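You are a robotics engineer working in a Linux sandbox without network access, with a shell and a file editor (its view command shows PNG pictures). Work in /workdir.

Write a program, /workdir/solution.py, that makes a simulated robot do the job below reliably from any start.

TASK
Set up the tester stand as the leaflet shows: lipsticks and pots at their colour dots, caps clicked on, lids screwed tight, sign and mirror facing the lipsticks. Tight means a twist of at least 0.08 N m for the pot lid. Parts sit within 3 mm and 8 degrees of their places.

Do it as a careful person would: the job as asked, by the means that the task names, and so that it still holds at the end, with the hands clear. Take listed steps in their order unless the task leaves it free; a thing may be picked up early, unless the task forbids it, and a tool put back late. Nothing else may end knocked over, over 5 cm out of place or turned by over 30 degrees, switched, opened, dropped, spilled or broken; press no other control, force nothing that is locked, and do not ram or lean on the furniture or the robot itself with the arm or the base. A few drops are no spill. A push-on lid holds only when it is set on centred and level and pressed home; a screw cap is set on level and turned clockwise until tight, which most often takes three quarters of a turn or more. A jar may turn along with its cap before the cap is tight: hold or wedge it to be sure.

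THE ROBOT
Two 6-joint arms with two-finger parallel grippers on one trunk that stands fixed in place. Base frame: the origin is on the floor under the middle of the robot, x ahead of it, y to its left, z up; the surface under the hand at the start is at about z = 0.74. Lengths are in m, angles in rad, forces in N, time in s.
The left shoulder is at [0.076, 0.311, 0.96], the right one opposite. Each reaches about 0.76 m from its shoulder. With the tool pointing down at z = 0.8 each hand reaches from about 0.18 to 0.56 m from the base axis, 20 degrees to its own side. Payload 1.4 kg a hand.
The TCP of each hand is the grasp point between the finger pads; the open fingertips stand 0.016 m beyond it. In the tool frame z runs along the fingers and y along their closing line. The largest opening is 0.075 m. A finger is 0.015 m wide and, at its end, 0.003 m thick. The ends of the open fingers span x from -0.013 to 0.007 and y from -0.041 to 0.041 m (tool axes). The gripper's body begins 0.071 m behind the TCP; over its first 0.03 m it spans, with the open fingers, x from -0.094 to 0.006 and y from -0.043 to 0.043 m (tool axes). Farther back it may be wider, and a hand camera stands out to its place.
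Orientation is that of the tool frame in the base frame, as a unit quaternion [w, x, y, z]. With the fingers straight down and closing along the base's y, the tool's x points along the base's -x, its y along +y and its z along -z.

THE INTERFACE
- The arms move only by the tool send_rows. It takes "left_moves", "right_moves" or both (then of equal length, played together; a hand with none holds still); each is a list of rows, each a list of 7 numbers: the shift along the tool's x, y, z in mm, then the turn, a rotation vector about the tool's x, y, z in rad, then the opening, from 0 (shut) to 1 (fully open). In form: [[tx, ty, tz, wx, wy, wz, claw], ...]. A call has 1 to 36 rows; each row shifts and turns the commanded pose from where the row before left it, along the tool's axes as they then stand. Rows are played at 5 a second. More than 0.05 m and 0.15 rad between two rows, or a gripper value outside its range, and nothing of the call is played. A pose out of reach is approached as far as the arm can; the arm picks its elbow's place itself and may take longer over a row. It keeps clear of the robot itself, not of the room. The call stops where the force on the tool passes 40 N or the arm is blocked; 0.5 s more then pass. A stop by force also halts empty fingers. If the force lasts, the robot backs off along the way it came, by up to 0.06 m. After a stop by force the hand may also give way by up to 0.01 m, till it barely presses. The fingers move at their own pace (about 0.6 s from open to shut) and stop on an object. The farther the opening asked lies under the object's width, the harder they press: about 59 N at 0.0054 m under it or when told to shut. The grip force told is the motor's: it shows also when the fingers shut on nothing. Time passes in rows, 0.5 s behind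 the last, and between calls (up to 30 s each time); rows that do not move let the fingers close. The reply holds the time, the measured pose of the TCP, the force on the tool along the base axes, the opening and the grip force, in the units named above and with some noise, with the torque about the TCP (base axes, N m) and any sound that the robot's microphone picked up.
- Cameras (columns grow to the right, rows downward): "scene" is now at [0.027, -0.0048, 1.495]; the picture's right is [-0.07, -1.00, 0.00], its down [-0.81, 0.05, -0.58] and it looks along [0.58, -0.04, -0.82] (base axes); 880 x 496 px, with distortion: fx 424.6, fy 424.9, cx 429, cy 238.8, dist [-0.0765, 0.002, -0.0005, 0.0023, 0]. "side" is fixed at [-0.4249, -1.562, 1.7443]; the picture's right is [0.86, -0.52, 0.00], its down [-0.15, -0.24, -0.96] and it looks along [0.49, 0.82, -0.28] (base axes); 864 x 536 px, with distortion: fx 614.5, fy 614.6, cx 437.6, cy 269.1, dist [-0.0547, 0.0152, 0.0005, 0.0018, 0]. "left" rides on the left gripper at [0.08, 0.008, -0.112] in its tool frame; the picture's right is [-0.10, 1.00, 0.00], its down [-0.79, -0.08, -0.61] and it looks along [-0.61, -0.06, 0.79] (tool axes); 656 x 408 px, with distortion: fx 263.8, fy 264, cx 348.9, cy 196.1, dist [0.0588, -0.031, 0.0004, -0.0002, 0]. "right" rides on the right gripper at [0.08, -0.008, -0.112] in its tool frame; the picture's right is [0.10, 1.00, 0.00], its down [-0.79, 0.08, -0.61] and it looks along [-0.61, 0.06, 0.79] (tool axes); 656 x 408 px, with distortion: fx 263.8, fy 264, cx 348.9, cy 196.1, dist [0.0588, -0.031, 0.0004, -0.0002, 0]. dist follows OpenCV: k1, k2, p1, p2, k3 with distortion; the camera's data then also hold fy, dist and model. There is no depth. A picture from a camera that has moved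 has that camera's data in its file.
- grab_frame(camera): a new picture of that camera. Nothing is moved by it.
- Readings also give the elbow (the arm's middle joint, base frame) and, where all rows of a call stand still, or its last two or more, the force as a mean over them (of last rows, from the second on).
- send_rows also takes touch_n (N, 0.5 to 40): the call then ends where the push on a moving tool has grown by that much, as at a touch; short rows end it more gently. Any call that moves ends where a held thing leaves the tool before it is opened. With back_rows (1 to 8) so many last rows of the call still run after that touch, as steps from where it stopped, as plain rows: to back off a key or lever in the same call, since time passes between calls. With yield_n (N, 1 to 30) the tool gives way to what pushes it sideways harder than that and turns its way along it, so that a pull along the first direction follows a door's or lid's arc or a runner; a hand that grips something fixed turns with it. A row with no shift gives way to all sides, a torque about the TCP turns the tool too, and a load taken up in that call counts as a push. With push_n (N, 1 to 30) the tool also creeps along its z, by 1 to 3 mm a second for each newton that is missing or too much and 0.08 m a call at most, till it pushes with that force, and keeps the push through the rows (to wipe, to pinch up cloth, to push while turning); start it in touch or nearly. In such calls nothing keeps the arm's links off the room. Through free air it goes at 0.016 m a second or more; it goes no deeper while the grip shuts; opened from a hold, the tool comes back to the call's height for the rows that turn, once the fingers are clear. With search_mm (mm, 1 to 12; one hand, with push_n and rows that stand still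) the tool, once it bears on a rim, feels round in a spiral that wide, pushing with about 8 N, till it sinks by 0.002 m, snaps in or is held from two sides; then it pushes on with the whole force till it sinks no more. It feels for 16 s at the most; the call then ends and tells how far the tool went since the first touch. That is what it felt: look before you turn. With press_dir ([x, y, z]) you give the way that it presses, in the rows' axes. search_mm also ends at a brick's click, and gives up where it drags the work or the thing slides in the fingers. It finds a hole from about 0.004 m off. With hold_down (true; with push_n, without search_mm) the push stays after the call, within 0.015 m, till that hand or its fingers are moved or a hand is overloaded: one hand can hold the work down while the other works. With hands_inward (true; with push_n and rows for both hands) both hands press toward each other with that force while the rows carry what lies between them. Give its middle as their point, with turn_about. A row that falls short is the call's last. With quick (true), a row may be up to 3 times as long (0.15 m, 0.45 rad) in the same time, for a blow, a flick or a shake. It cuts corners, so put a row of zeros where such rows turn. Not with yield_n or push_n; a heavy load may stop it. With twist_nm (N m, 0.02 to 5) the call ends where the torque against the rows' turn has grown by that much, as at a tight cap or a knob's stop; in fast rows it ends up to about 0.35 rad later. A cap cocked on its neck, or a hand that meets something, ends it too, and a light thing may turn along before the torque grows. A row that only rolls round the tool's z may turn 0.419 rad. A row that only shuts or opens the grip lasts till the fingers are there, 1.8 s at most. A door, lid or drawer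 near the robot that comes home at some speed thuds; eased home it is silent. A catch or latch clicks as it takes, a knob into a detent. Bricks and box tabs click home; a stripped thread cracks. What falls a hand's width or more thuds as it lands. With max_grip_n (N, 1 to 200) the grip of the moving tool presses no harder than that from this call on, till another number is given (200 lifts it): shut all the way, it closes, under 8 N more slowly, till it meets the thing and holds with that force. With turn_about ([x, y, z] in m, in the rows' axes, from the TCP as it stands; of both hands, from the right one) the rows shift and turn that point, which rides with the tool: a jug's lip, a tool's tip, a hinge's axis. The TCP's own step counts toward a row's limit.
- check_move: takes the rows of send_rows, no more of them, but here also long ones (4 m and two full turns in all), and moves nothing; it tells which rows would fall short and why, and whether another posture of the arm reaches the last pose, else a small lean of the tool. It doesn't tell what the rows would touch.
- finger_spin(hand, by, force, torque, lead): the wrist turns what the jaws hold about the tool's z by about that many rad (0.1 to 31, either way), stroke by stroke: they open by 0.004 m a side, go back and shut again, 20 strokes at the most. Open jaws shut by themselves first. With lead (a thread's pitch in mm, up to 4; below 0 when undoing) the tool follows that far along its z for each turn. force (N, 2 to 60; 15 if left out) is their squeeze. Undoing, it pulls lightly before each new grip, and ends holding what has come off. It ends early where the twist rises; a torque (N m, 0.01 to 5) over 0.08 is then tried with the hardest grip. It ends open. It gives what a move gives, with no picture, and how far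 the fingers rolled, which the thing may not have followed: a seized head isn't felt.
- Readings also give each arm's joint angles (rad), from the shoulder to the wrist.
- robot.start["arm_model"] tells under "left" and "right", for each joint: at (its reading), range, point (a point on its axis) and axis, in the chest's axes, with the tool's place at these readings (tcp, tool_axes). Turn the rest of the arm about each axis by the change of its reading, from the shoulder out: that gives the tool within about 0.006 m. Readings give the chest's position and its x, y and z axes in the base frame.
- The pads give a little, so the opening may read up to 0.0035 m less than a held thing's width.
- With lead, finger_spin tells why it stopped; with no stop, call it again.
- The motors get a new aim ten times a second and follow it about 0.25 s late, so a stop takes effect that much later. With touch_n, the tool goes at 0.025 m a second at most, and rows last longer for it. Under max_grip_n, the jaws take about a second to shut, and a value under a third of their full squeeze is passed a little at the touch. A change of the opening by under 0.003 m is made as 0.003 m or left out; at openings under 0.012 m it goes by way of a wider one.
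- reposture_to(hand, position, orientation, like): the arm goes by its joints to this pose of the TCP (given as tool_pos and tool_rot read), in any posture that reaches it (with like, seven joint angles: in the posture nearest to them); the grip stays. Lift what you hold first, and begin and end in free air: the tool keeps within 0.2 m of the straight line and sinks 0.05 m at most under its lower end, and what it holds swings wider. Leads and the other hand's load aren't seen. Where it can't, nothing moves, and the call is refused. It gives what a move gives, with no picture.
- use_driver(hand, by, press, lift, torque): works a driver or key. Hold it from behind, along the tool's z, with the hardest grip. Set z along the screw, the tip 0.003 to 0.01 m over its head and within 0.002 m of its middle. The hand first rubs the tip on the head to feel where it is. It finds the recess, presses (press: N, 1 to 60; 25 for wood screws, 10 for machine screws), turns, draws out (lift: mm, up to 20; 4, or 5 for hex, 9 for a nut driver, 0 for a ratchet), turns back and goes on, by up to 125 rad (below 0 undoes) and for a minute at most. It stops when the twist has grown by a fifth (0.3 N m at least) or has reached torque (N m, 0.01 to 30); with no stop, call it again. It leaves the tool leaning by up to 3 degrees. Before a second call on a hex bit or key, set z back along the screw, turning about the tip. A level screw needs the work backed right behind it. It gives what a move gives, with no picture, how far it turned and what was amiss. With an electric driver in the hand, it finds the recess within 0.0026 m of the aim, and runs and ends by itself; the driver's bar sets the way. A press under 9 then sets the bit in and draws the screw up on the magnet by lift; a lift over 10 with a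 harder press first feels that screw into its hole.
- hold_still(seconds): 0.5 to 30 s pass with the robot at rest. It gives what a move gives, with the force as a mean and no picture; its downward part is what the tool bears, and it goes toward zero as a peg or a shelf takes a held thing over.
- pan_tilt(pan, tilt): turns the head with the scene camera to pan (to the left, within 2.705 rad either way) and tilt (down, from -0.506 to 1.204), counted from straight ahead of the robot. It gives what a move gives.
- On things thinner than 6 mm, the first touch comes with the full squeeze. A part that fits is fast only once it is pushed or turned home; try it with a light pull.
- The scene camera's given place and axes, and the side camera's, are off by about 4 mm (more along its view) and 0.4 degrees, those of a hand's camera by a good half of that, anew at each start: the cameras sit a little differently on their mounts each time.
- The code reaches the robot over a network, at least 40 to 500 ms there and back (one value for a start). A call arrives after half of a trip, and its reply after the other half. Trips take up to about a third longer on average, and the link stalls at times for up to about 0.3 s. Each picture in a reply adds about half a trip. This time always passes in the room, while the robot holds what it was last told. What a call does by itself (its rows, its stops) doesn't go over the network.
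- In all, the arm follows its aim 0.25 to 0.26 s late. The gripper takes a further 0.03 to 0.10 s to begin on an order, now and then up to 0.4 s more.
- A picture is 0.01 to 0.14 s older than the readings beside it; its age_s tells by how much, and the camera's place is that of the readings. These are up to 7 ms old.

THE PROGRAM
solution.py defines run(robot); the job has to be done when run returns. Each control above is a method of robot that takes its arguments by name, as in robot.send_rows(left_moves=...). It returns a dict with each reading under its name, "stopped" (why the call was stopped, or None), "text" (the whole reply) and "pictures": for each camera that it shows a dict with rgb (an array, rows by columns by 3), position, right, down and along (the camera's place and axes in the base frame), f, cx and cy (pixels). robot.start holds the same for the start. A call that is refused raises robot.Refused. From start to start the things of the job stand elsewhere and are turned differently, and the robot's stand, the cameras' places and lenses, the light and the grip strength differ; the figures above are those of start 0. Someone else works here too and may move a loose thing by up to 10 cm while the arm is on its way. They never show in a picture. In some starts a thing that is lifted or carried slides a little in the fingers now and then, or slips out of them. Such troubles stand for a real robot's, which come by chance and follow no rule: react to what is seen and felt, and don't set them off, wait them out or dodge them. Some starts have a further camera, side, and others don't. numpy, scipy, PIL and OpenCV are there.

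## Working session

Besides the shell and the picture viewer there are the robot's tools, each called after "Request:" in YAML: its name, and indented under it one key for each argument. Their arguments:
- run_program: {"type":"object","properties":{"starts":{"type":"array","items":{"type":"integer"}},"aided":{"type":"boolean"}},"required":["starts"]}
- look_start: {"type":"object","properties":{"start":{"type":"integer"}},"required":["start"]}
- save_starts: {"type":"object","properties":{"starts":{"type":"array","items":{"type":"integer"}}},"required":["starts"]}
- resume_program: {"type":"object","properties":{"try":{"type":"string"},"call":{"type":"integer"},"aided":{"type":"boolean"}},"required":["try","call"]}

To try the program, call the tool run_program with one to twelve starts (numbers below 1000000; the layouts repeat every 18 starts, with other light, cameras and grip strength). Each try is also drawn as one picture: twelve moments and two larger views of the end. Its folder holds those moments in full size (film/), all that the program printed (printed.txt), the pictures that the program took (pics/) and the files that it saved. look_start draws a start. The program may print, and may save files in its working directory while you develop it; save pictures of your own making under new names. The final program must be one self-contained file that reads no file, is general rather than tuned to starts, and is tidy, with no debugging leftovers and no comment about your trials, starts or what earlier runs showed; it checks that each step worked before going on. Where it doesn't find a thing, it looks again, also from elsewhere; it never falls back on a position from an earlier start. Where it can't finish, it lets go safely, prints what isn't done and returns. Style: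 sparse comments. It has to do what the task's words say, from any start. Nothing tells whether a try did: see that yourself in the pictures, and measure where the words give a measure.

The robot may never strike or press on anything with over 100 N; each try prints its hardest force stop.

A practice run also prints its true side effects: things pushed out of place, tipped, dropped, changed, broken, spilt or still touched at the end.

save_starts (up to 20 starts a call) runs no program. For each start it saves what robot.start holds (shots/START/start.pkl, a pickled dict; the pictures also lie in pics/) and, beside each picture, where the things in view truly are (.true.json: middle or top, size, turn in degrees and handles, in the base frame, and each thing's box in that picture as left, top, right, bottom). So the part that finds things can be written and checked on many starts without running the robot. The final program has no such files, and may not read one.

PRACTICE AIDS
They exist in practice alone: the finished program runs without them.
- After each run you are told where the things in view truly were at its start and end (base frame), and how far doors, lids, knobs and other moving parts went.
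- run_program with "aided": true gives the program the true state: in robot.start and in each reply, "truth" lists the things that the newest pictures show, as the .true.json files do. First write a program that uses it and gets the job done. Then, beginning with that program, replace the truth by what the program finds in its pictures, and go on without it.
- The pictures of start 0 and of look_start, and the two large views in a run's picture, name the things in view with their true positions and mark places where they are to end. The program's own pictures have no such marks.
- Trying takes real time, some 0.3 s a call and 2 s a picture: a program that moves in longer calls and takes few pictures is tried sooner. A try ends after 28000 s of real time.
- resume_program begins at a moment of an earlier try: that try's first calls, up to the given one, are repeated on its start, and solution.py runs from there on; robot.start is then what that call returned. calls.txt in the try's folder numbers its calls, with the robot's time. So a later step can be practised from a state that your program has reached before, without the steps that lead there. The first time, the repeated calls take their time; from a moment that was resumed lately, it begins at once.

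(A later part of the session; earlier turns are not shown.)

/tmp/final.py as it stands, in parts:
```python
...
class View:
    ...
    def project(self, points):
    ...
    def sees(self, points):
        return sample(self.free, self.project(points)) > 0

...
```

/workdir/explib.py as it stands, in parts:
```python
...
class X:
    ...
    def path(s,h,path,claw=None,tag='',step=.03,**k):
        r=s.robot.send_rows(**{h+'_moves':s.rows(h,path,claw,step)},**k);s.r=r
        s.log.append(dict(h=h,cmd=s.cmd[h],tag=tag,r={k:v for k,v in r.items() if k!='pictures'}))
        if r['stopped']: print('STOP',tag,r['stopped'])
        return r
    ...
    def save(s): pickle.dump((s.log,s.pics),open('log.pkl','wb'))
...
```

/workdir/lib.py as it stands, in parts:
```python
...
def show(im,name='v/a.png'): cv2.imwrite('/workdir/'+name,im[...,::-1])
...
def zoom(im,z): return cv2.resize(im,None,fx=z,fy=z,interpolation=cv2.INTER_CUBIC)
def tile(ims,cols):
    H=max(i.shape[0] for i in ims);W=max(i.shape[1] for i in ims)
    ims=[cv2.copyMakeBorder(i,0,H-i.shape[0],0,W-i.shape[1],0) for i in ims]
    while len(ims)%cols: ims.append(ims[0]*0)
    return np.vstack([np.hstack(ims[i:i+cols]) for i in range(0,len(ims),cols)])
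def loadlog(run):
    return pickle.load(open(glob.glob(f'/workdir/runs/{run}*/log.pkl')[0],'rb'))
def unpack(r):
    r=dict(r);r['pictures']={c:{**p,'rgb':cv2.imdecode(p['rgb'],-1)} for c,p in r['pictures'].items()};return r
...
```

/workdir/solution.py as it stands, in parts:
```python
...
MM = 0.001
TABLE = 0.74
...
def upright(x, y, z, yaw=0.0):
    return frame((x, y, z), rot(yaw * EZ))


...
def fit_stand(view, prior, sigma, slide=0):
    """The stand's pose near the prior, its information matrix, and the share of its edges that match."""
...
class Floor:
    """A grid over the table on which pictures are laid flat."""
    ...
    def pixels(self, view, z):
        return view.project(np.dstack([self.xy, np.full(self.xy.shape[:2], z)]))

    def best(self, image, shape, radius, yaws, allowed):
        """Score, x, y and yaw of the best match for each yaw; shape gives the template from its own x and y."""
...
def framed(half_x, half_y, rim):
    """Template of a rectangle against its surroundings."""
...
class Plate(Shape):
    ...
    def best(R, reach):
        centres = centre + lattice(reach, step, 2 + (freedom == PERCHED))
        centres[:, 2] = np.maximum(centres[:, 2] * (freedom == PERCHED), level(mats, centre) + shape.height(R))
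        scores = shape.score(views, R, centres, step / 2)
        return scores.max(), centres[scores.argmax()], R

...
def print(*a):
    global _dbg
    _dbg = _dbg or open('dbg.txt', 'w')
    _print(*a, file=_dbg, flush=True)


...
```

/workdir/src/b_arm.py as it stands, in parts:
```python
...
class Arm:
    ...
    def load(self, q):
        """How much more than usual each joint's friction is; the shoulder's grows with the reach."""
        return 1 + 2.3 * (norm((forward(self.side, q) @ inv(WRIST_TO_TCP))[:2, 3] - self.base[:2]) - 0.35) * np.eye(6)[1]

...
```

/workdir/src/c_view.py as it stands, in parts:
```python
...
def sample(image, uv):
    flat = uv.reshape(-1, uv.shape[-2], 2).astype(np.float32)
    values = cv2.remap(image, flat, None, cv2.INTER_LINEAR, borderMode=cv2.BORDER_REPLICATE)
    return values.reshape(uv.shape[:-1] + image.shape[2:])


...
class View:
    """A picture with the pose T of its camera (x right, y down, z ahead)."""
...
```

```bash
cd /workdir && cat src/h_cell.py; cat lib.py
```

```text
# ---------------------------------------------------------------- moving and looking

SAFE = TABLE + 0.135
LOOSE = (0.05, 0.05, 0.05, 0.2, 0.2, 0.2)
# azimuth from the arm's own direction, tilt, roll (degrees), distance, place along the stand
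SIGHTS = ((0, 10, 0, 0.16, 0), (0, 10, 55, 0.13, 0.05), (25, 25, -40, 0.13, -0.05), (-25, 25, -70, 0.13, 0.04),
          (0, 35, 20, 0.17, -0.03))
# place ahead of the mat's middle and outward from it, azimuth
SURVEY = ((-0.24, 0, 0), (-0.1, 0.04, 25), (-0.08, -0.08, -20), (0.02, -0.07, 20), (0.03, 0.06, -25))
ALONG_STAND = ((-0.1, -20), (-0.04, 20), (0.04, -20), (0.1, 20))
# further places, ahead of the robot and toward the arm's side
OUTSKIRTS = ((0.26, 0.45), (0.22, 0.17), (0.26, -0.03), (0.36, -0.22), (0.48, -0.02), (0.6, 0.02), (0.72, 0.15), (0.72, 0.35))


class Cell:
    """The robot, moving over the table and looking at it."""

    def __init__(self, robot):
        self.robot = robot
        self.arms = {name: Arm(robot, name) for name in ("left", "right")}
        self.active, self.table, self.attempt, self.head = None, None, None, np.eye(4)
        self.stands, self.sightings = [], {arm: [] for arm in self.arms.values()}
        self.rolls = {arm: itertools.cycle((0, 0.8, -0.8)) for arm in self.arms.values()}

    def outline(self, arm):
        points = hand_points(arm.opening)
        return np.vstack([points, apply(arm.hold, arm.held.shape.hull)]) if arm.held else points

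    def raised(self, arm, T, height):
        """Joints for T lifted until hand and load are this high."""
        for _ in range(2):
            q = arm.nearest(shifted(T, max(0, height - apply(T, self.outline(arm))[:, 2].min()) * EZ))
            T = arm.model(q, 0)
        return q

    def route(self, arm, T):
        """Joint targets for the lowest way to T that passes well over everything."""
        goal = arm.nearest(T)
        obstacles, points = self.table.obstacles(arm.held) if self.table else [], self.outline(arm)
        options = []
        for height in TABLE + np.array([0.06, 0.085, 0.11, 0.135, 0.17] if self.table else [0.17]):
            up, over = self.raised(arm, arm.pose(), height), self.raised(arm, T, height)
            count = int(np.abs(over - up).max() / 0.25) + 1
            across = [self.raised(arm, arm.model(up + (over - up) * i / count, 0), height) for i in range(1, count)]
            way = [up, *across, over]
            gap = min(clearance(apply(arm.model(a + (b - a) * t, 0), points), obstacles, 0.018)
                      for a, b in zip(way, way[1:]) for t in (0, 0.25, 0.5, 0.75, 1))
            options.append((gap, way))
            if gap >= 0.018:
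                break
        path = [arm.q]
        for q in max(options, key=lambda option: option[0])[1] + [goal]:
            if np.abs(q - path[-1]).max() > 0.012:
                path.append(q)
        return path[1:-1] + [goal]

    def travel(self, arm, T):
        if self.active not in (None, arm):
            self.park(self.active)
        self.active = arm
        if arm.calls > 8:
            arm.anchor()
        stopped = arm.drive(self.route(arm, T), FAST)
        if stopped:
            raise Setback("the arm was stopped on its way: " + stopped)

    def park(self, arm):
        self.active = arm
        self.travel(arm, frame((0.24, -0.52 * arm.side, 0.97), pointing(-0.8 * arm.side, 0.1)))
        self.active = None

    def overview(self):
        if self.active:
            self.park(self.active)
        view = View(self.robot.grab_frame(camera="scene")["pictures"]["scene"])
        view.T = self.head @ view.T
        return view

    def locate_stand(self):
        for pan, tilt in ((-0.08, 1.0), (0.1, 1.1), (-0.25, 0.9)):
            if pan != -0.08 or not self.table:
                self.robot.pan_tilt(pan=pan, tilt=tilt)
            view = self.overview()
            T = find_stand(view, [self.table.stand] if self.table else [])
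            if T is None:
                continue
            if not self.table:
                self.head = flattened(T) @ inv(T)
                view.T = self.head @ view.T
                self.table = Table(view, flattened(T))
            self.table.place_stand(T)
            self.table.see_mats(view)
            return view
        raise Setback("the stand is not to be seen")

    def facing(self, arm, target, azimuth=0.0, tilt=0.0, roll=0.0, distance=0.13):
        """A reachable pose from which the hand camera sees the target clear of the fingers."""
        radial = heading(target - arm.base)
        for more in np.radians([*range(0, 50, 5), *range(-5, -35, -5)]):
            R = pointing(radial + azimuth, tilt + more, roll)
            T = frame(target - R[:, 2] * distance, R)
            T = shifted(T, max(0, SAFE - apply(T, self.outline(arm))[:, 2].min()) * EZ)
            q = arm.joints(T)
            if q is not None and min(arm.room(q), arm.room(np.r_[q[:5], 0]),
                                     clearance(apply(T, self.outline(arm)), self.table.obstacles())) > 0.015:
                return T
        return None

    def look_from(self, arm, T):
        """A view from T, or from as far as the arm gets toward it."""
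        with contextlib.suppress(Setback):
            self.travel(arm, T)
        return arm.look()

    def look_round(self, arm, part, views):
        """Adds two clear views of the part from sides that differ from those of the views at hand."""
        poses = [self.facing(arm, part.middle(), azimuth, tilt, roll, 0.1)
                 for azimuth, tilt, roll in itertools.product((-0.5, 0, 0.5), (0, 0.5), (-1.5, -0.7, 0, 0.7, 1.5))]
        eyes = [(T, (T @ arm.mount)[:3, 3]) for T in poses if T is not None]

        def merit(eye):
            ray = unit(eye - part.middle())
            novelty = min(norm(ray - unit(view.T[:3, 3] - part.middle())) for view in views)
            return 2 * self.table.in_sight(part, eye) + min(novelty, 0.7) + 0.5 * ray[2]

        for _ in range(2 * bool(eyes)):
            views = views + [self.look_from(arm, max(eyes, key=lambda pair: merit(pair[1]))[0])]
        return views

    def sight_fingers(self, arm):
        self.travel(arm, frame((0.3, -0.25 * arm.side, 0.93), pointing(0, -0.15)))
        view = arm.look()
        seen, H, share = fit_fingers(view)
        if share > 0.6:
            self.sightings[arm].append(sighting(None, view, seen, H, (2e-4, 2e-4, 2e-4, 5e-3, 5e-3, 5e-3)))

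    def sight_stand(self, arm, sights):
        """Looks at the stand from several sides and calibrates the arm on it."""
        stand, sightings = self.table.stand, self.sightings[arm]
        self.stands.append(stand)
        for azimuth, tilt, roll, distance, along in sights:
            T = self.facing(arm, apply(stand, np.array([along, 0, 0.03])), *np.radians((azimuth, tilt, roll)), distance)
            if T is None:
                continue
            view = self.look_from(arm, T)
            for slide in (24, 55) if len(sightings) > 2 else (55,):
                seen, H, share = fit_stand(view, stand, LOOSE, slide)
                if share > 0.6:
                    sightings.append(sighting(len(self.stands) - 1, view, seen, H, (3e-4,) * 3 + (1e-3,) * 3))
                    calibrate(arm, sightings, self.stands)
                    print(arm.name, round(share, 2), (untwist(inv(stand) @ seen) * 1e3).round(1))
                    break

    def scan(self, arm, sights):
        """Views of these places, with the hand rolled differently from one scan to the next."""
        roll, views = next(self.rolls[arm]), []
        arm.opening = OPEN
        for k, (x, y, azimuth) in enumerate(sights):
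            T = self.facing(arm, np.array([x, y, TABLE + 0.01]), np.radians(azimuth) * arm.side, 0, roll * (-1) ** k, 0.15)
            if T is not None:
                views.append(self.look_from(arm, T))
        return views

    def survey(self, arm, sights=()):
        """Views of the arm's side of the table and of further places, then of what these have left out."""
        x, y = self.table.mats[arm.side > 0][:2, 3]
        usual = [(x + ahead, y - outward * arm.side, azimuth) for ahead, outward, azimuth in SURVEY]
        views = self.scan(arm, usual + list(sights))
        places = [part.middle() for kind in kinds_for(arm) for part in self.table.loose(kind)]
        for place in places + [np.array([x, -arm.side * y, TABLE]) for x in (0.28, 0.36) for y in (0.2, 0.3, 0.4)]:
            if not any(view.sees(place + lattice(0.02, 0.02)).all() for view in views):
                print("NOTE hole", place)
                views += self.scan(arm, [(*place[:2], 0)])
        return views

    def aligned(self, views):
        """The views, moved so that they agree on the stand."""
        seen = {}
        for view in views:
            with contextlib.suppress(Setback):
                seen[view] = self.see_stand(view)
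        for view, stand in seen.items():
            view.T = self.table.stand @ inv(stand) @ view.T
        return views

    def see_stand(self, view):
        """The stand's pose in this view's own terms."""
        view = view.copy()
        for part in self.table.parts:
            if (part.T[:3, 3] - view.T[:3, 3]) @ view.T[:3, 2] > 0.02:
                part.hide(view)
        for slide in (0, 12):
            T, _, share = fit_stand(view, self.table.stand, (0.004, 0.004, 0.002, 0.005, 0.005, 0.02), slide)
            if share > 0.55:
                print("stand", round(share, 2), (untwist(inv(self.table.stand) @ T) * 1e3).round(1))
                self.table.place_stand(T)
                return T
        raise Setback("the stand is not where it was")
import glob,pickle,time,sys,os,json
for _f in sorted(glob.glob('/workdir/src/[a-y]_*.py')): exec(compile(open(_f).read(),_f,'exec'))
np.set_printoptions(precision=4,suppress=True,linewidth=170)
def show(im,name='v/a.png'): cv2.imwrite('/workdir/'+name,im[...,::-1])
def start(s): return pickle.load(open(f'/workdir/shots/{s}/start.pkl','rb'))
class FakeStart:
    def __init__(s,st): s.start=st
def dots(im,uv,z,col=(0,255,0),r=1):
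    for u in uv.reshape(-1,2): cv2.circle(im,tuple(int(a) for a in ((u+.5)*z-.5).round()),r,col,-1)
def zoom(im,z): return cv2.resize(im,None,fx=z,fy=z,interpolation=cv2.INTER_CUBIC)
def tile(ims,cols):
    H=max(i.shape[0] for i in ims);W=max(i.shape[1] for i in ims)
    ims=[cv2.copyMakeBorder(i,0,H-i.shape[0],0,W-i.shape[1],0) for i in ims]
    while len(ims)%cols: ims.append(ims[0]*0)
    return np.vstack([np.hstack(ims[i:i+cols]) for i in range(0,len(ims),cols)])
def loadlog(run):
    return pickle.load(open(glob.glob(f'/workdir/runs/{run}*/log.pkl')[0],'rb'))
def unpack(r):
    r=dict(r);r['pictures']={c:{**p,'rgb':cv2.imdecode(p['rgb'],-1)} for c,p in r['pictures'].items()};return r
def commands(log,state=None):
    """yields index, hand, list of commanded joints per row, reading after"""
    cmd={};arms={h:Arm(FakeStart(log[0][2]),h) for h in ('left','right')}
    if state: cmd={h:forward(arms[h].side,v['command']) for h,v in pickle.load(open(state,'rb'))['arms'].items()}
    for i,(name,k,r) in enumerate(log):
        if name=='reposture_to':
            cmd[k['hand']]=frame(k['position'],Rotation.from_quat(np.roll(k['orientation'],-1)).as_matrix());arms[k['hand']].read(r)
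        if name=='send_rows':
            h='left' if 'left_moves' in k else 'right';a=arms[h];qs=[backward(a.side,cmd[h])];q0=a.q
            for row in k[h+'_moves']:
                cmd[h]=cmd[h]@twist(np.array(row[:6])*[1e-3,1e-3,1e-3,1,1,1]);qs.append(backward(a.side,cmd[h]))
            a.read(r);yield i,h,np.array(qs),q0,a.q,r
def loadviews(s=None):
    out=[]
    for d in pickle.load(open('/workdir/views.pkl','rb')):
        if s is not None and d['s']!=s: continue
        w=View.__new__(View);w.__dict__.update(d);w.rgb=cv2.imdecode(d['png'],-1);w.free=cv2.imdecode(d['free'],-1);del w.png;out.append(w)
    return out
def things(s): return json.load(open(f'/workdir/shots/{s}/pics/000_scene.true.json'))['things']
def truepose(t,h=None):
    h=h or t['size'][2];R=rot(np.radians(t['yaw'])*EZ)@rot(np.radians(t['tilt'])*EY)
    return frame(np.array(t['centre'])-R[:,2]*h/2,R)
def sceneview(s):
    """scene view with its pose corrected on the true boxes"""
    v=View(start(s)['pictures']['scene']);P=[];U=[]
    for t in things(s):
        if 'box' in t and t['tilt']==0 and t['name'] in('tester lipstick','cream pot','swab cup','tester mirror','tester sign','tester stand'):
            C=np.array(list(itertools.product((-.5,.5),repeat=3)))*t['size']@rot(np.radians(t['yaw'])*EZ).T+t['centre'];P.append(C);b=t['box'];U.append([(b[0]+b[2])/2,(b[1]+b[3])/2])
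    P=np.array(P);T0=v.T.copy()
    def res(x):
        v.T=T0@twist(x);u=v.project(P);return np.r_[((u.min(1)+u.max(1))/2-U).ravel(),x/([.012]*3+[.014]*3)]
    x,_=gauss_newton(res,np.zeros(6),3);res(x);return v
def loadsurvey(s):
    d=pickle.load(open(glob.glob(f'/workdir/runs/0[01][09]_start{s}/survey.pkl')[0],'rb'));out=[]
    for x in d['views']:
        w=View.__new__(View);w.__dict__.update(x);w.rgb=cv2.imdecode(x['png'],-1);w.free=cv2.imdecode(x['free'],-1);del w.png;out.append(w)
    d['views']=out
    try: X=pickle.load(open('/workdir/recal.pkl','rb'))
    except OSError: return d
    for h,vs in (('left',out[1:7]),('right',out[7:])):
        a=Arm(FakeStart(_st0()),h);a.tune(X[s,h])
        for v in vs: v.tool=a.model(v.q,v.drag);v.T=v.tool@a.mount
    return d
@functools.cache
def _st0(): return {k:v for k,v in start(0).items() if k!='pictures'}
class Replay:
    """serves a recorded log again; calls must come in the same order"""
    class Refused(Exception): pass
    def __init__(s,log): s.log=log;s.i=0;s.start=unpack(log[0][2]);s.truth=None
    def __getattr__(s,name):
        def call(**k):
            if name=='reposture_to' and s.log[min(s.i+1,len(s.log)-1)][0]!=name: raise s.Refused('not in the log')
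            s.i+=1
            while s.i<len(s.log) and s.log[s.i][0]=='reposture_to'!=name: s.i+=1
            if s.i>=len(s.log) or s.log[s.i][0]!=name: raise EOFError((s.i,name))
            r=unpack(s.log[s.i][2]);s.truth=r.get('truth',s.truth);return r
        return call
def handviews(log):
    """hand views of a log with joints and drag"""
    arms={h:Arm(FakeStart(log[0][2]),h) for h in ('left','right')};st={}
    for i,h,qs,q0,q1,r in commands(log): st[i]=(h,qs[-1],r)
    for i,(name,k,r) in enumerate(log):
        if i in st: a=arms[st[i][0]];a.read(r);a.command=st[i][1]
        if name=='grab_frame' and k['camera'] in arms:
            a=arms[k['camera']];a.robot=type('R',(),{'grab_frame':lambda s,camera,r=r:unpack(r)})();yield i,a
def loadfits(run):
    d=glob.glob(f'/workdir/runs/{run}*')[0];log=pickle.load(open(d+'/log.pkl','rb'));out=[]
    with open(d+'/fits.pkl','rb') as f:
        while True:
            try: x=pickle.load(f)
            except EOFError: break
            i=x['call']
            while not(log[i][0]=='grab_frame'): i-=1
            x['pic']=list(log[i][2]['pictures'].values())[0]['rgb'];x['shape']=[k for k in KINDS if k.name==x['name']][0].shape;out.append(x)
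    return out
def fitview(x):
    v=View.__new__(View);v.__dict__.update(x['view']);v.rgb=balanced(cv2.imdecode(x['pic'],-1));v.free=cv2.imdecode(x['free'],-1);return v
def overlay(v,shape,Ts,z=3,half=60,label='',at=None):
    c=v.project(apply(Ts[-1],shape.middle)) if at is None else at;x0,y0=(np.clip(c,half,np.array(v.rgb.shape[1::-1])-half)-half).astype(int)
    im=zoom(v.rgb[y0:y0+2*half,x0:x0+2*half],z)
    for T,col in zip(Ts[::-1],((0,255,0),(255,0,255))):
        e=shape.outline(apply(inv(T),v.T[:3,3]))[0];P=apply(T,e[:,:3]);P=P[v.sees(P)] if len(P) else P
        dots(im,v.project(P)-(x0,y0),z,col,1)
    cv2.putText(im,label,(3,14),0,.5,(0,255,255),1);return im

def stateof(run):
    l=open(glob.glob(f'/workdir/runs/{run}*/dbg.txt')[0]).readline().split()
    return l[1] if l[0]=='LOADED' else None
```

```bash
cd /workdir && sed -n 331,505p solution.py > /dev/null; cat src/c_view.py | sed -n 1,80p; cat > t70.py <<'E'
from lib import *
log=loadlog('056_start91');ims=[]
for i,(n,k,r) in enumerate(log):
    if n=='grab_frame' and len(ims)<6:
        v=View(unpack(r)['pictures']['scene'])
        floor = Floor(4 * MM)
        flat=sample(v.rgb.astype(np.float32), floor.pixels(v, TABLE + 0.025))
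        red, _, blue = cv2.split(flat)
        white = np.clip((blue / (red + 1) - 0.78) / 0.12, 0, 1) * np.clip((blue - 108) / 20, 0, 1)
        yaws, allowed = np.radians(np.arange(0, 180, 3)), (floor.xy[..., 0] < 0.68) & (np.abs(floor.xy[..., 1]) < 0.42)
        guesses = sorted(floor.best(white, framed(0.136, 0.072, 0.014), 0.18, yaws, allowed))
        print(i,np.array(guesses[:-13:-3]))
        for guess in [upright(x, y, TABLE, yaw) for _, x, y, yaw in guesses[:-13:-3]]+[upright(.528,-.136,TABLE,np.radians(-165))]:
            print([round(fit_stand(v, guess @ upright(0, 0, 0, turn), (0.03, 0.03, 0.005, 0.007, 0.007, 0.2), 8)[2],2) for turn in (0, np.pi)],end=' ')
        print()
        ims+=[v.rgb,np.dstack([zoom((white[::-1,::-1]*255).astype(np.uint8),2.8)]*3)]
show(tile(ims,2))
E
python t70.py
```

```text
# ---------------------------------------------------------------- pictures

# along the finger: z, x of its slanted back, its thickness
FINGER = np.array([[16, -4, 3], [3, -14, 4.5], [-12, -25, 7], [-34, -44, 14], [-47, -66, 18], [-56, -94, 21],
                   [-71, -94, 22]]) * MM
FINGER_FRONT = 6 * MM
WOOD = np.array([180, 160, 128])


def sample(image, uv):
    flat = uv.reshape(-1, uv.shape[-2], 2).astype(np.float32)
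    values = cv2.remap(image, flat, None, cv2.INTER_LINEAR, borderMode=cv2.BORDER_REPLICATE)
    return values.reshape(uv.shape[:-1] + image.shape[2:])


def balanced(rgb):
    """The picture with its colours scaled so that the table top looks like WOOD."""
    pixels = rgb[::4, ::4].reshape(-1, 3) + 1.0
    green, blue = pixels[:, 1] / pixels[:, 0], pixels[:, 2] / pixels[:, 0]
    wood = pixels[(np.abs(green - 0.84) < 0.1) & (np.abs(blue - 0.6) < 0.13) & (pixels[:, 0] > 60)]
    if len(wood) < 200:
        return rgb
    bright = wood[wood[:, 0] >= np.median(wood[:, 0])]
    return np.clip(rgb * (WOOD / np.median(bright, 0)).astype(np.float32) + 0.5, 0, 255).astype(np.uint8)


class View:
    """A picture with the pose T of its camera (x right, y down, z ahead)."""

    def __init__(self, picture):
        axes = np.array([picture["right"], picture["down"], picture["along"]]).T
        self.T = frame(picture["position"], rot(rotvec(axes)))
        self.f = np.array([picture["f"], picture.get("fy", picture["f"])])
        self.c = np.array([picture["cx"], picture["cy"]])
        self.dist = picture.get("dist", [0] * 5)
        self.rgb = balanced(picture["rgb"])
        self.free = np.zeros(self.rgb.shape[:2], np.uint8)
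        self.free[3:-3, 3:-3] = 1

    def project(self, points):
        Q = (points - self.T[:3, 3]) @ self.T[:3, :3]
        depth = np.maximum(Q[..., 2], 0.01)
        x, y = Q[..., 0] / depth, Q[..., 1] / depth
        k1, k2, p1, p2 = self.dist[:4]
        r = np.minimum(x * x + y * y, 2.6)
        gain = 1 + k1 * r + k2 * r * r + 2 * (p1 * y + p2 * x)
        return np.stack([x * gain + p2 * r, y * gain + p1 * r], -1) * self.f + self.c

    def sees(self, points):
        return sample(self.free, self.project(points)) > 0

    def hide(self, points, margin=3):
        hull = cv2.convexHull(np.clip(self.project(points), -3000, 3000).astype(np.int32))
        cv2.fillConvexPoly(self.free, hull, 0)
        cv2.polylines(self.free, [hull], True, 0, 2 * margin)

    def copy(self):
        view = copy.copy(self)
        view.free = self.free.copy()
        return view

    def hide_fingers(self):
        for side in (-1, 1):
            for pair in zip(FINGER, FINGER[1:]):
                self.hide(apply(self.tool, np.array([[x, side * (self.width / 2 + y), z] for z, back, thick in pair
                                                     for x in (FINGER_FRONT, back) for y in (0, thick)])), 5)
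        body = itertools.product((-0.094, 0.008), (-0.05, 0.05), (-0.06, -0.1))
        self.hide(apply(self.tool, np.array(list(body))))


@functools.lru_cache(6)
def smoothed(view):
    return cv2.GaussianBlur(view.rgb.astype(np.float32), (0, 0), 0.6)


def straight_edge(a, b, bright, count):
    """Rows of point, tangent and the way to the brighter side."""
    a, b = np.array(a) * MM, np.array(b) * MM
    along = np.linspace(0.1, 0.9, count) if count < 8 else np.linspace(0.04, 0.96, count)
    return np.c_[a + along[:, None] * (b - a), np.tile(np.r_[unit(b - a), bright], (count, 1))]
6 [[ 0.0006  0.42   -0.42    1.5708]
 [ 0.0006  0.384  -0.284   1.9373]
 [ 0.0006  0.352  -0.344   2.5133]
 [ 0.0006  0.348  -0.376   2.7751]]
[np.float64(0.12), np.float64(0.09)] [np.float64(0.13), np.float64(0.11)] [np.float64(0.05), np.float64(0.06)] [np.float64(0.1), np.float64(0.05)] [np.float64(0.93), np.float64(0.22)] 
8 [[ 0.0007  0.424  -0.42    1.5708]
 [ 0.0007  0.388  -0.28    1.9373]
 [ 0.0007  0.352  -0.388   0.6283]
 [ 0.0007  0.344  -0.372   2.7751]]
[np.float64(0.13), np.float64(0.09)] [np.float64(0.12), np.float64(0.1)] [np.float64(0.06), np.float64(0.06)] [np.float64(0.1), np.float64(0.06)] [np.float64(0.92), np.float64(0.21)] 
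10 [[ 0.      0.16   -0.66    3.0892]
 [ 0.      0.16   -0.66    2.9322]
 [ 0.      0.16   -0.66    2.7751]
 [ 0.      0.16   -0.66    2.618 ]]
[np.float64(0.12), np.float64(0.08)] [np.float64(0.08), np.float64(0.05)] [np.float64(0.08), np.float64(0.08)] [np.float64(0.07), np.float64(0.06)] [np.float64(0.89), np.float64(0.21)] 
```

View /workdir/v/a.png

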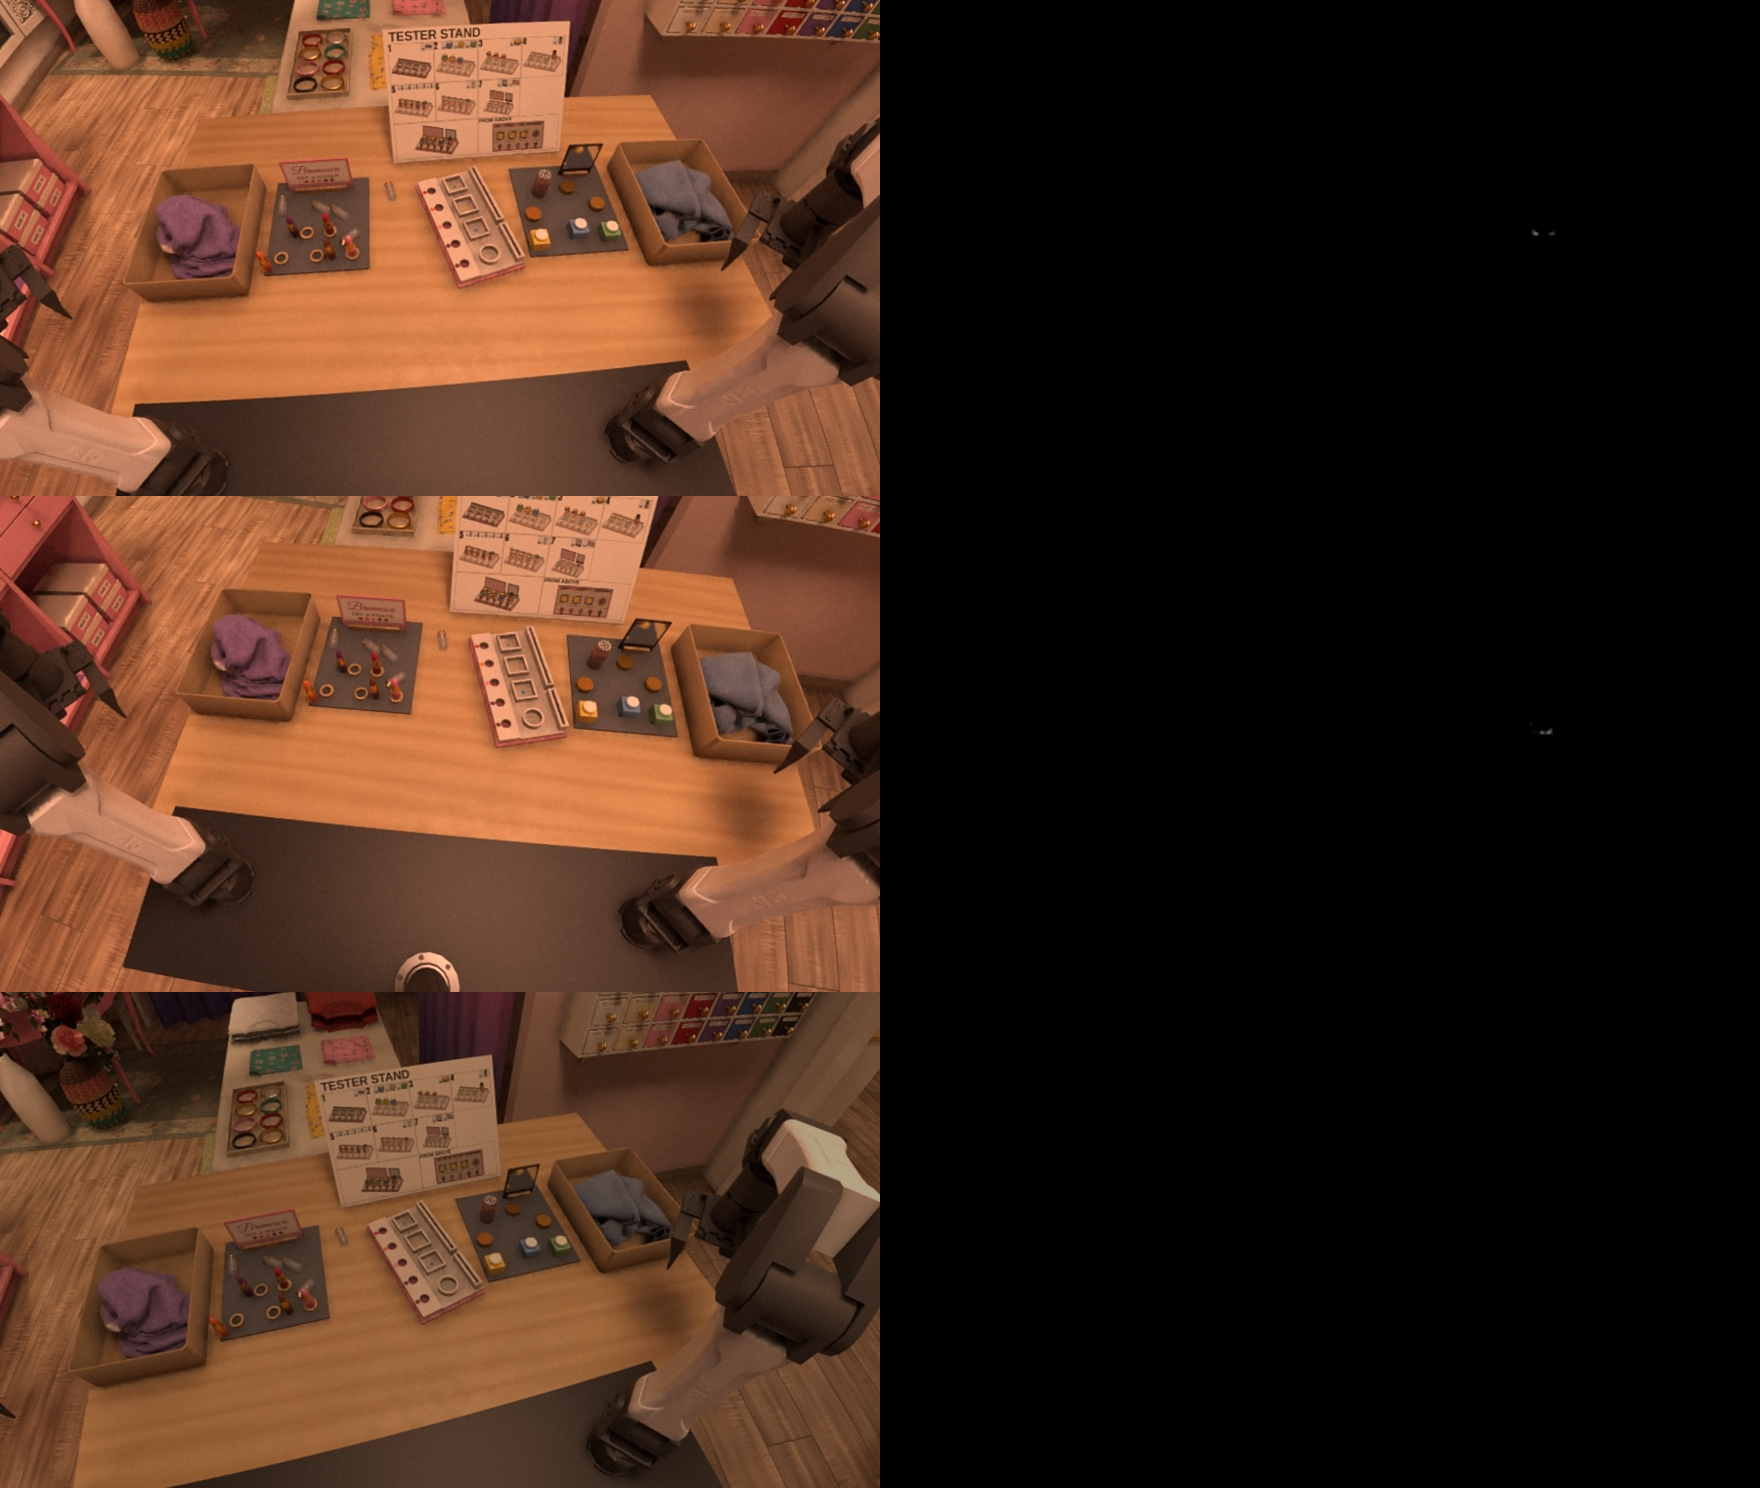

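```bash
cd /workdir && cat > t71.py <<'E'
from lib import *
ims=[cv2.imread(f'runs/056_start91/pics/000_{c}.png')[...,::-1] for c in ('scene','left','right','side')]
show(tile(ims,2))
rows=[]
for f in sorted(glob.glob('runs/*/pics/000_scene.png')+glob.glob('shots/*/pics/000_scene.png')):
    s=int(f.split('/')[1].split('start')[-1]) if f.split('/')[1].split('start')[-1].isdigit() else -1
    if s<0 or any(r[0]==s for r in rows): continue
    c=json.load(open(f[:-4]+'.json'));rgb=cv2.imread(f)[...,::-1]
    v=View({**c,'rgb':rgb});P=np.array([[x,y,TABLE] for x in np.arange(.22,.3,.01) for y in np.arange(-.2,.1,.02)])
    w=np.median(sample(rgb.astype(np.float32),v.project(P)),0);b=np.median(sample(v.rgb.astype(np.float32),v.project(P)),0)
    rows.append((s,*w,w[1]/w[0],w[2]/w[0],*b))
rows=np.array(sorted(rows));print(len(rows));print(rows[np.argsort(rows[:,5])][np.r_[0:8,-12:0]].round(2));print(rows.min(0),rows.max(0))
E
python t71.py; ls shots | wc -l
```

```text
93
[[ 91.   221.34 132.38  77.78   0.6    0.35 155.76 100.8   58.66]
 [ 98.   171.01 137.68  92.12   0.81   0.54 192.09 170.61 130.99]
 [ 11.   162.21 129.97  87.4    0.8    0.54 180.21 162.91 131.83]
 [ 43.   162.55 130.81  90.51   0.8    0.56 178.55 156.07 118.32]
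 [ 41.   205.84 165.84 116.21   0.81   0.56 192.84 173.71 143.17]
 [ 77.   182.01 145.88 102.79   0.8    0.56 188.01 167.88 134.54]
 [ 68.   170.8  140.36  96.88   0.82   0.57 189.8  170.2  134.88]
 [ 88.   200.76 164.37 114.03   0.82   0.57 188.95 166.37 135.03]
 [  5.   162.99 143.26 109.49   0.88   0.67 183.02 165.07 133.49]
 [ 67.   203.41 176.16 136.85   0.87   0.67 190.54 171.16 140.86]
 [ 96.   227.96 203.72 153.66   0.89   0.67 186.78 167.89 138.66]
 [ 72.   188.03 166.32 127.63   0.88   0.68 192.03 174.32 144.63]
 [ 49.   185.38 159.74 126.07   0.86   0.68 186.38 166.74 139.07]
 [ 85.   181.67 158.42 124.12   0.87   0.68 177.67 158.42 129.12]
 [ 86.   224.17 194.36 155.87   0.87   0.7  185.11 167.24 137.8 ]
 [ 10.   192.18 173.56 134.95   0.9    0.7  184.18 165.56 135.95]
 [ 90.   155.19 139.62 109.64   0.9    0.71 187.24 167.79 140.46]
 [ 35.   171.14 156.44 122.73   0.91   0.72 183.14 164.44 136.73]
 [ 71.   164.83 150.75 120.49   0.91   0.73 186.83 167.75 138.83]
 [ 55.   184.29 169.75 138.16   0.92   0.75 184.29 165.75 139.16]]
[  0.     137.7192 121.2002  77.7773   0.5981   0.3514 155.7598 100.7983  58.6602] [101.     236.937  208.2793 155.9893   0.9211   0.7497 203.0376 182.5757 153.1689]
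18
```

View /workdir/v/a.png

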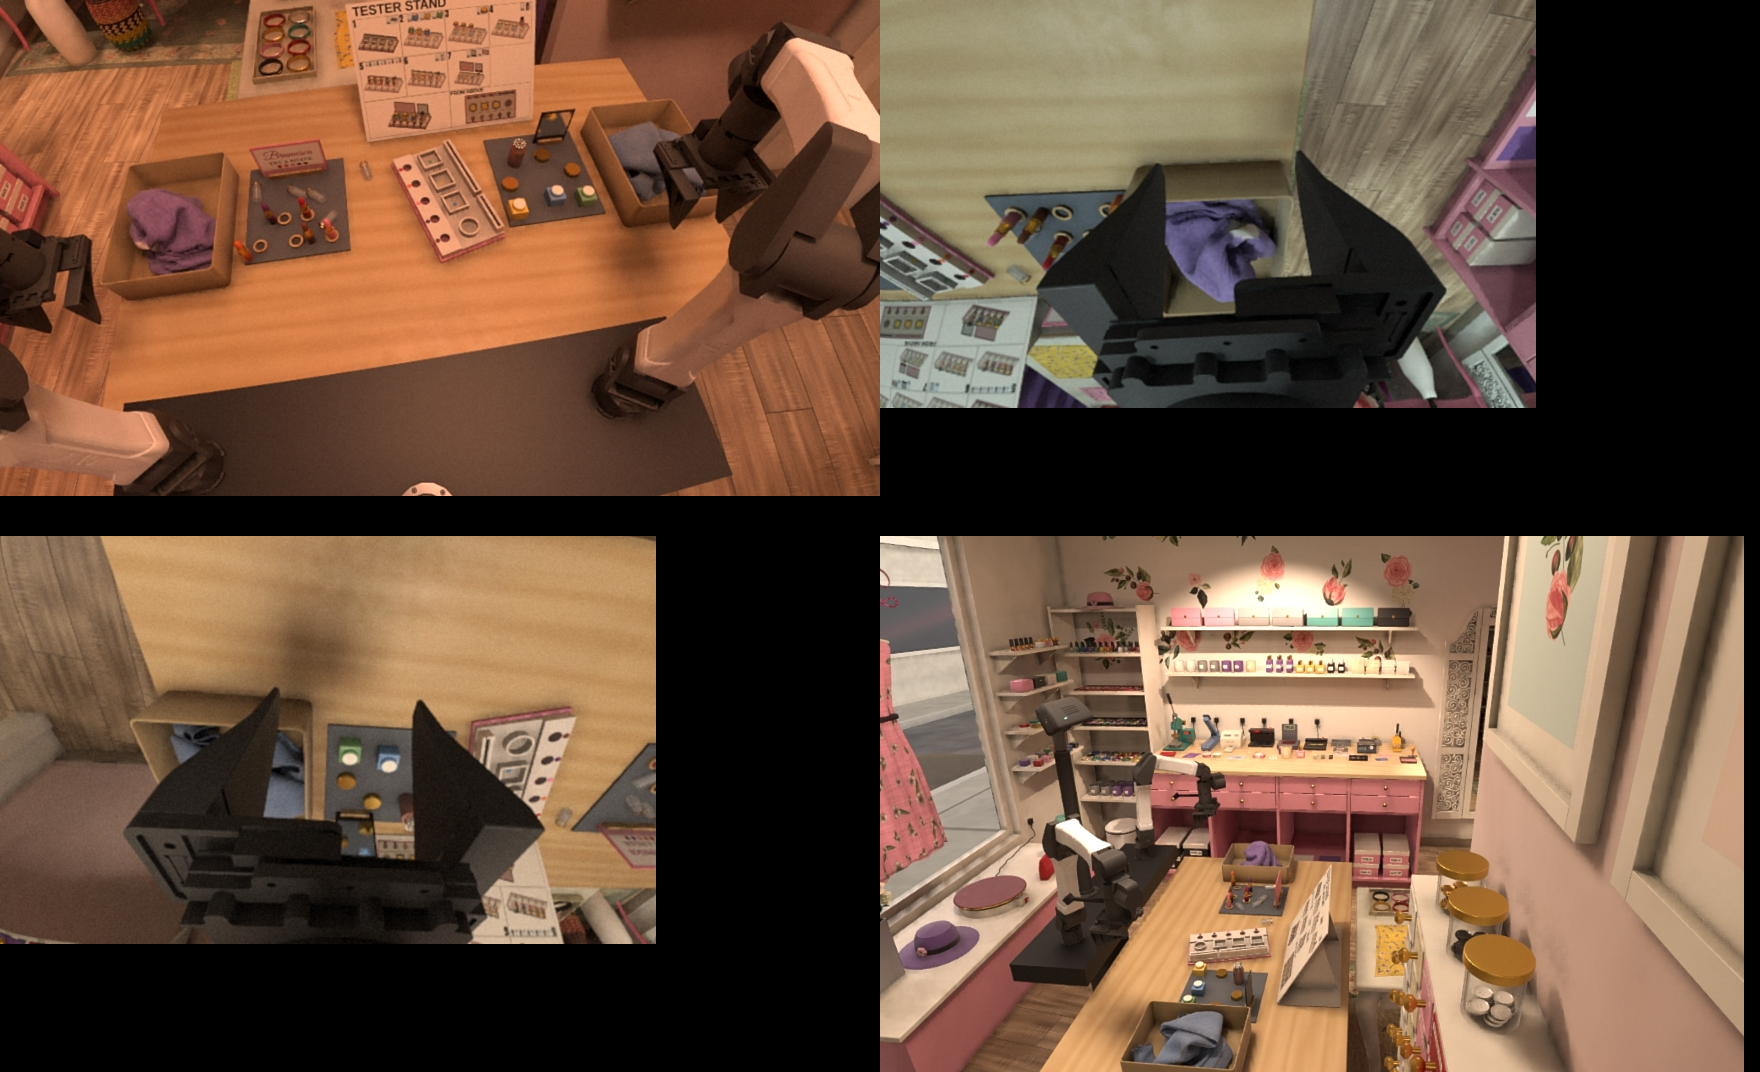

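Request:
save_starts:
  starts: [1000,1001,1002,1003,1004,1005,1006,1007,1008,1009,1010,1011,1012,1013,1014,1015,1016,1017,1018,1019]

```text
shots/1000: start.pkl, pics/000_scene.true.json, pics/000_right.true.json, pics/000_left.true.json, pics/000_side.true.json
shots/1001: start.pkl, pics/000_scene.true.json, pics/000_right.true.json, pics/000_left.true.json, pics/000_side.true.json
shots/1002: start.pkl, pics/000_scene.true.json, pics/000_right.true.json, pics/000_left.true.json, pics/000_side.true.json
shots/1003: start.pkl, pics/000_scene.true.json, pics/000_right.true.json, pics/000_left.true.json, pics/000_side.true.json
shots/1004: start.pkl, pics/000_scene.true.json, pics/000_right.true.json, pics/000_left.true.json, pics/000_side.true.json
shots/1005: start.pkl, pics/000_scene.true.json, pics/000_right.true.json, pics/000_left.true.json, pics/000_side.true.json
shots/1006: start.pkl, pics/000_scene.true.json, pics/000_right.true.json, pics/000_left.true.json, pics/000_side.true.json
shots/1007: start.pkl, pics/000_scene.true.json, pics/000_right.true.json, pics/000_left.true.json, pics/000_side.true.json
shots/1008: start.pkl, pics/000_scene.true.json, pics/000_right.true.json, pics/000_left.true.json, pics/000_side.true.json
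shots/1009: start.pkl, pics/000_scene.true.json, pics/000_right.true.json, pics/000_left.true.json, pics/000_side.true.json
shots/1010: start.pkl, pics/000_scene.true.json, pics/000_right.true.json, pics/000_left.true.json, pics/000_side.true.json
shots/1011: start.pkl, pics/000_scene.true.json, pics/000_right.true.json, pics/000_left.true.json, pics/000_side.true.json
shots/1012: start.pkl, pics/000_scene.true.json, pics/000_right.true.json, pics/000_left.true.json, pics/000_side.true.json
shots/1013: start.pkl, pics/000_scene.true.json, pics/000_right.true.json, pics/000_left.true.json, pics/000_side.true.json
shots/1014: start.pkl, pics/000_scene.true.json, pics/000_right.true.json, pics/000_left.true.json, pics/000_side.true.json
shots/1015: start.pkl, pics/000_scene.true.json, pics/000_right.true.json, pics/000_left.true.json, pics/000_side.true.json
shots/1016: start.pkl, pics/000_scene.true.json, pics/000_right.true.json, pics/000_left.true.json, pics/000_side.true.json
shots/1017: start.pkl, pics/000_scene.true.json, pics/000_right.true.json, pics/000_left.true.json, pics/000_side.true.json
shots/1018: start.pkl, pics/000_scene.true.json, pics/000_right.true.json, pics/000_left.true.json, pics/000_side.true.json
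shots/1019: start.pkl, pics/000_scene.true.json, pics/000_right.true.json, pics/000_left.true.json, pics/000_side.true.json
```

```bash
cd /workdir && ls shots/1000 shots/1000/pics && cat shots/1000/pics/000_scene.json
```

```text
shots/1000:
pics
start.pkl

shots/1000/pics:
000_left.json
000_left.png
000_left.true.json
000_right.json
000_right.png
000_right.true.json
000_scene.json
000_scene.png
000_scene.true.json
000_side.json
000_side.png
000_side.true.json
{"position": [0.0268, -0.0012, 1.4946], "right": [-0.0158, -0.9999, 0.0], "down": [-0.8192, 0.013, -0.5734], "along": [0.5733, -0.0091, -0.8193], "f": 427.7, "cx": 429.0, "cy": 238.8, "fy": 428.0, "dist": [-0.0765, 0.002, -0.0005, 0.0023, 0], "model": "radial", "age_s": 0.044}
```

```bash
cd /workdir && ls -l --time-style=full-iso shots/1000/start.pkl shots/1019/start.pkl | cut -c30- && cat > t72.py <<'E'
from lib import *
rows=[];seen=set()
for f in sorted(glob.glob('runs/*/pics/000_scene.png')+glob.glob('shots/*/pics/000_scene.png')):
    t=f.split('/')[1].split('start')[-1]
    if not t.isdigit() or int(t) in seen: continue
    s=int(t)
    if not all(os.path.exists(f.replace('scene',c)) for c in ('left','right')): continue
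    c=json.load(open(f.replace('scene','left')[:-4]+'.json'))
    if abs(c['position'][1]-0.47)>0.08 or c['position'][2]<1.0: continue
    seen.add(s)
    for k,cam in enumerate(('scene','left','right')):
        g=f.replace('scene',cam);c=json.load(open(g[:-4]+'.json'));rgb=cv2.imread(g)[...,::-1]
        v=View({**c,'rgb':rgb});sy={0:(-.2,.1),1:(.33,.45),2:(-.45,-.33)}[k]
        P=np.array([[x,y,TABLE] for x in np.arange(.21,.27,.005) for y in np.arange(*sy,.005)])
        P=P[v.sees(P)]
        x=sample(rgb.astype(np.float32),v.project(P))
        w=np.median(x,0);b=np.median(sample(v.rgb.astype(np.float32),v.project(P)),0)
        gray=cv2.cvtColor(np.ascontiguousarray(rgb),cv2.COLOR_RGB2GRAY).astype(np.float32)
        noise=np.std(sample(gray-cv2.GaussianBlur(gray,(0,0),1.5),v.project(P).round()))/w[1]*160
        g1=np.hypot(*np.gradient(cv2.GaussianBlur(gray,(0,0),.6)));g2=np.hypot(*np.gradient(cv2.GaussianBlur(gray,(0,0),2)))
        m=g2>np.percentile(g2,98)
        rows.append((s,k,*w,w[1]/w[0],w[2]/w[0],noise,np.percentile(g1[m],90)/np.percentile(g2[m],90),(rgb>250).any(2).mean()*100,*b))
rows=np.array(rows);np.save('camstats.npy',rows);print(len(seen))
print('s k R G B g/r b/r noise sharp clip% balanced')
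for col in (2,5,6,7,8,9):
    print('col',col,np.percentile(rows[:,col],[0,1,5,50,95,99,100]).round(2));print(rows[np.argsort(rows[:,col])][np.r_[0:3,-3:0]].round(2))
E
python t72.py
```

```text
240 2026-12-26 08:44:06.660207345 +0000 shots/1000/start.pkl
241 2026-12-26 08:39:44.111280770 +0000 shots/1019/start.pklTraceback (most recent call last):
  File "/workdir/t72.py", line 16, in <module>
    x=sample(rgb.astype(np.float32),v.project(P))
  File "/workdir/src/c_view.py", line 11, in sample
    flat = uv.reshape(-1, uv.shape[-2], 2).astype(np.float32)
           ~~~~~~~~~~^^^^^^^^^^^^^^^^^^^^^
ValueError: cannot reshape array of size 0 into shape (0,2)
```

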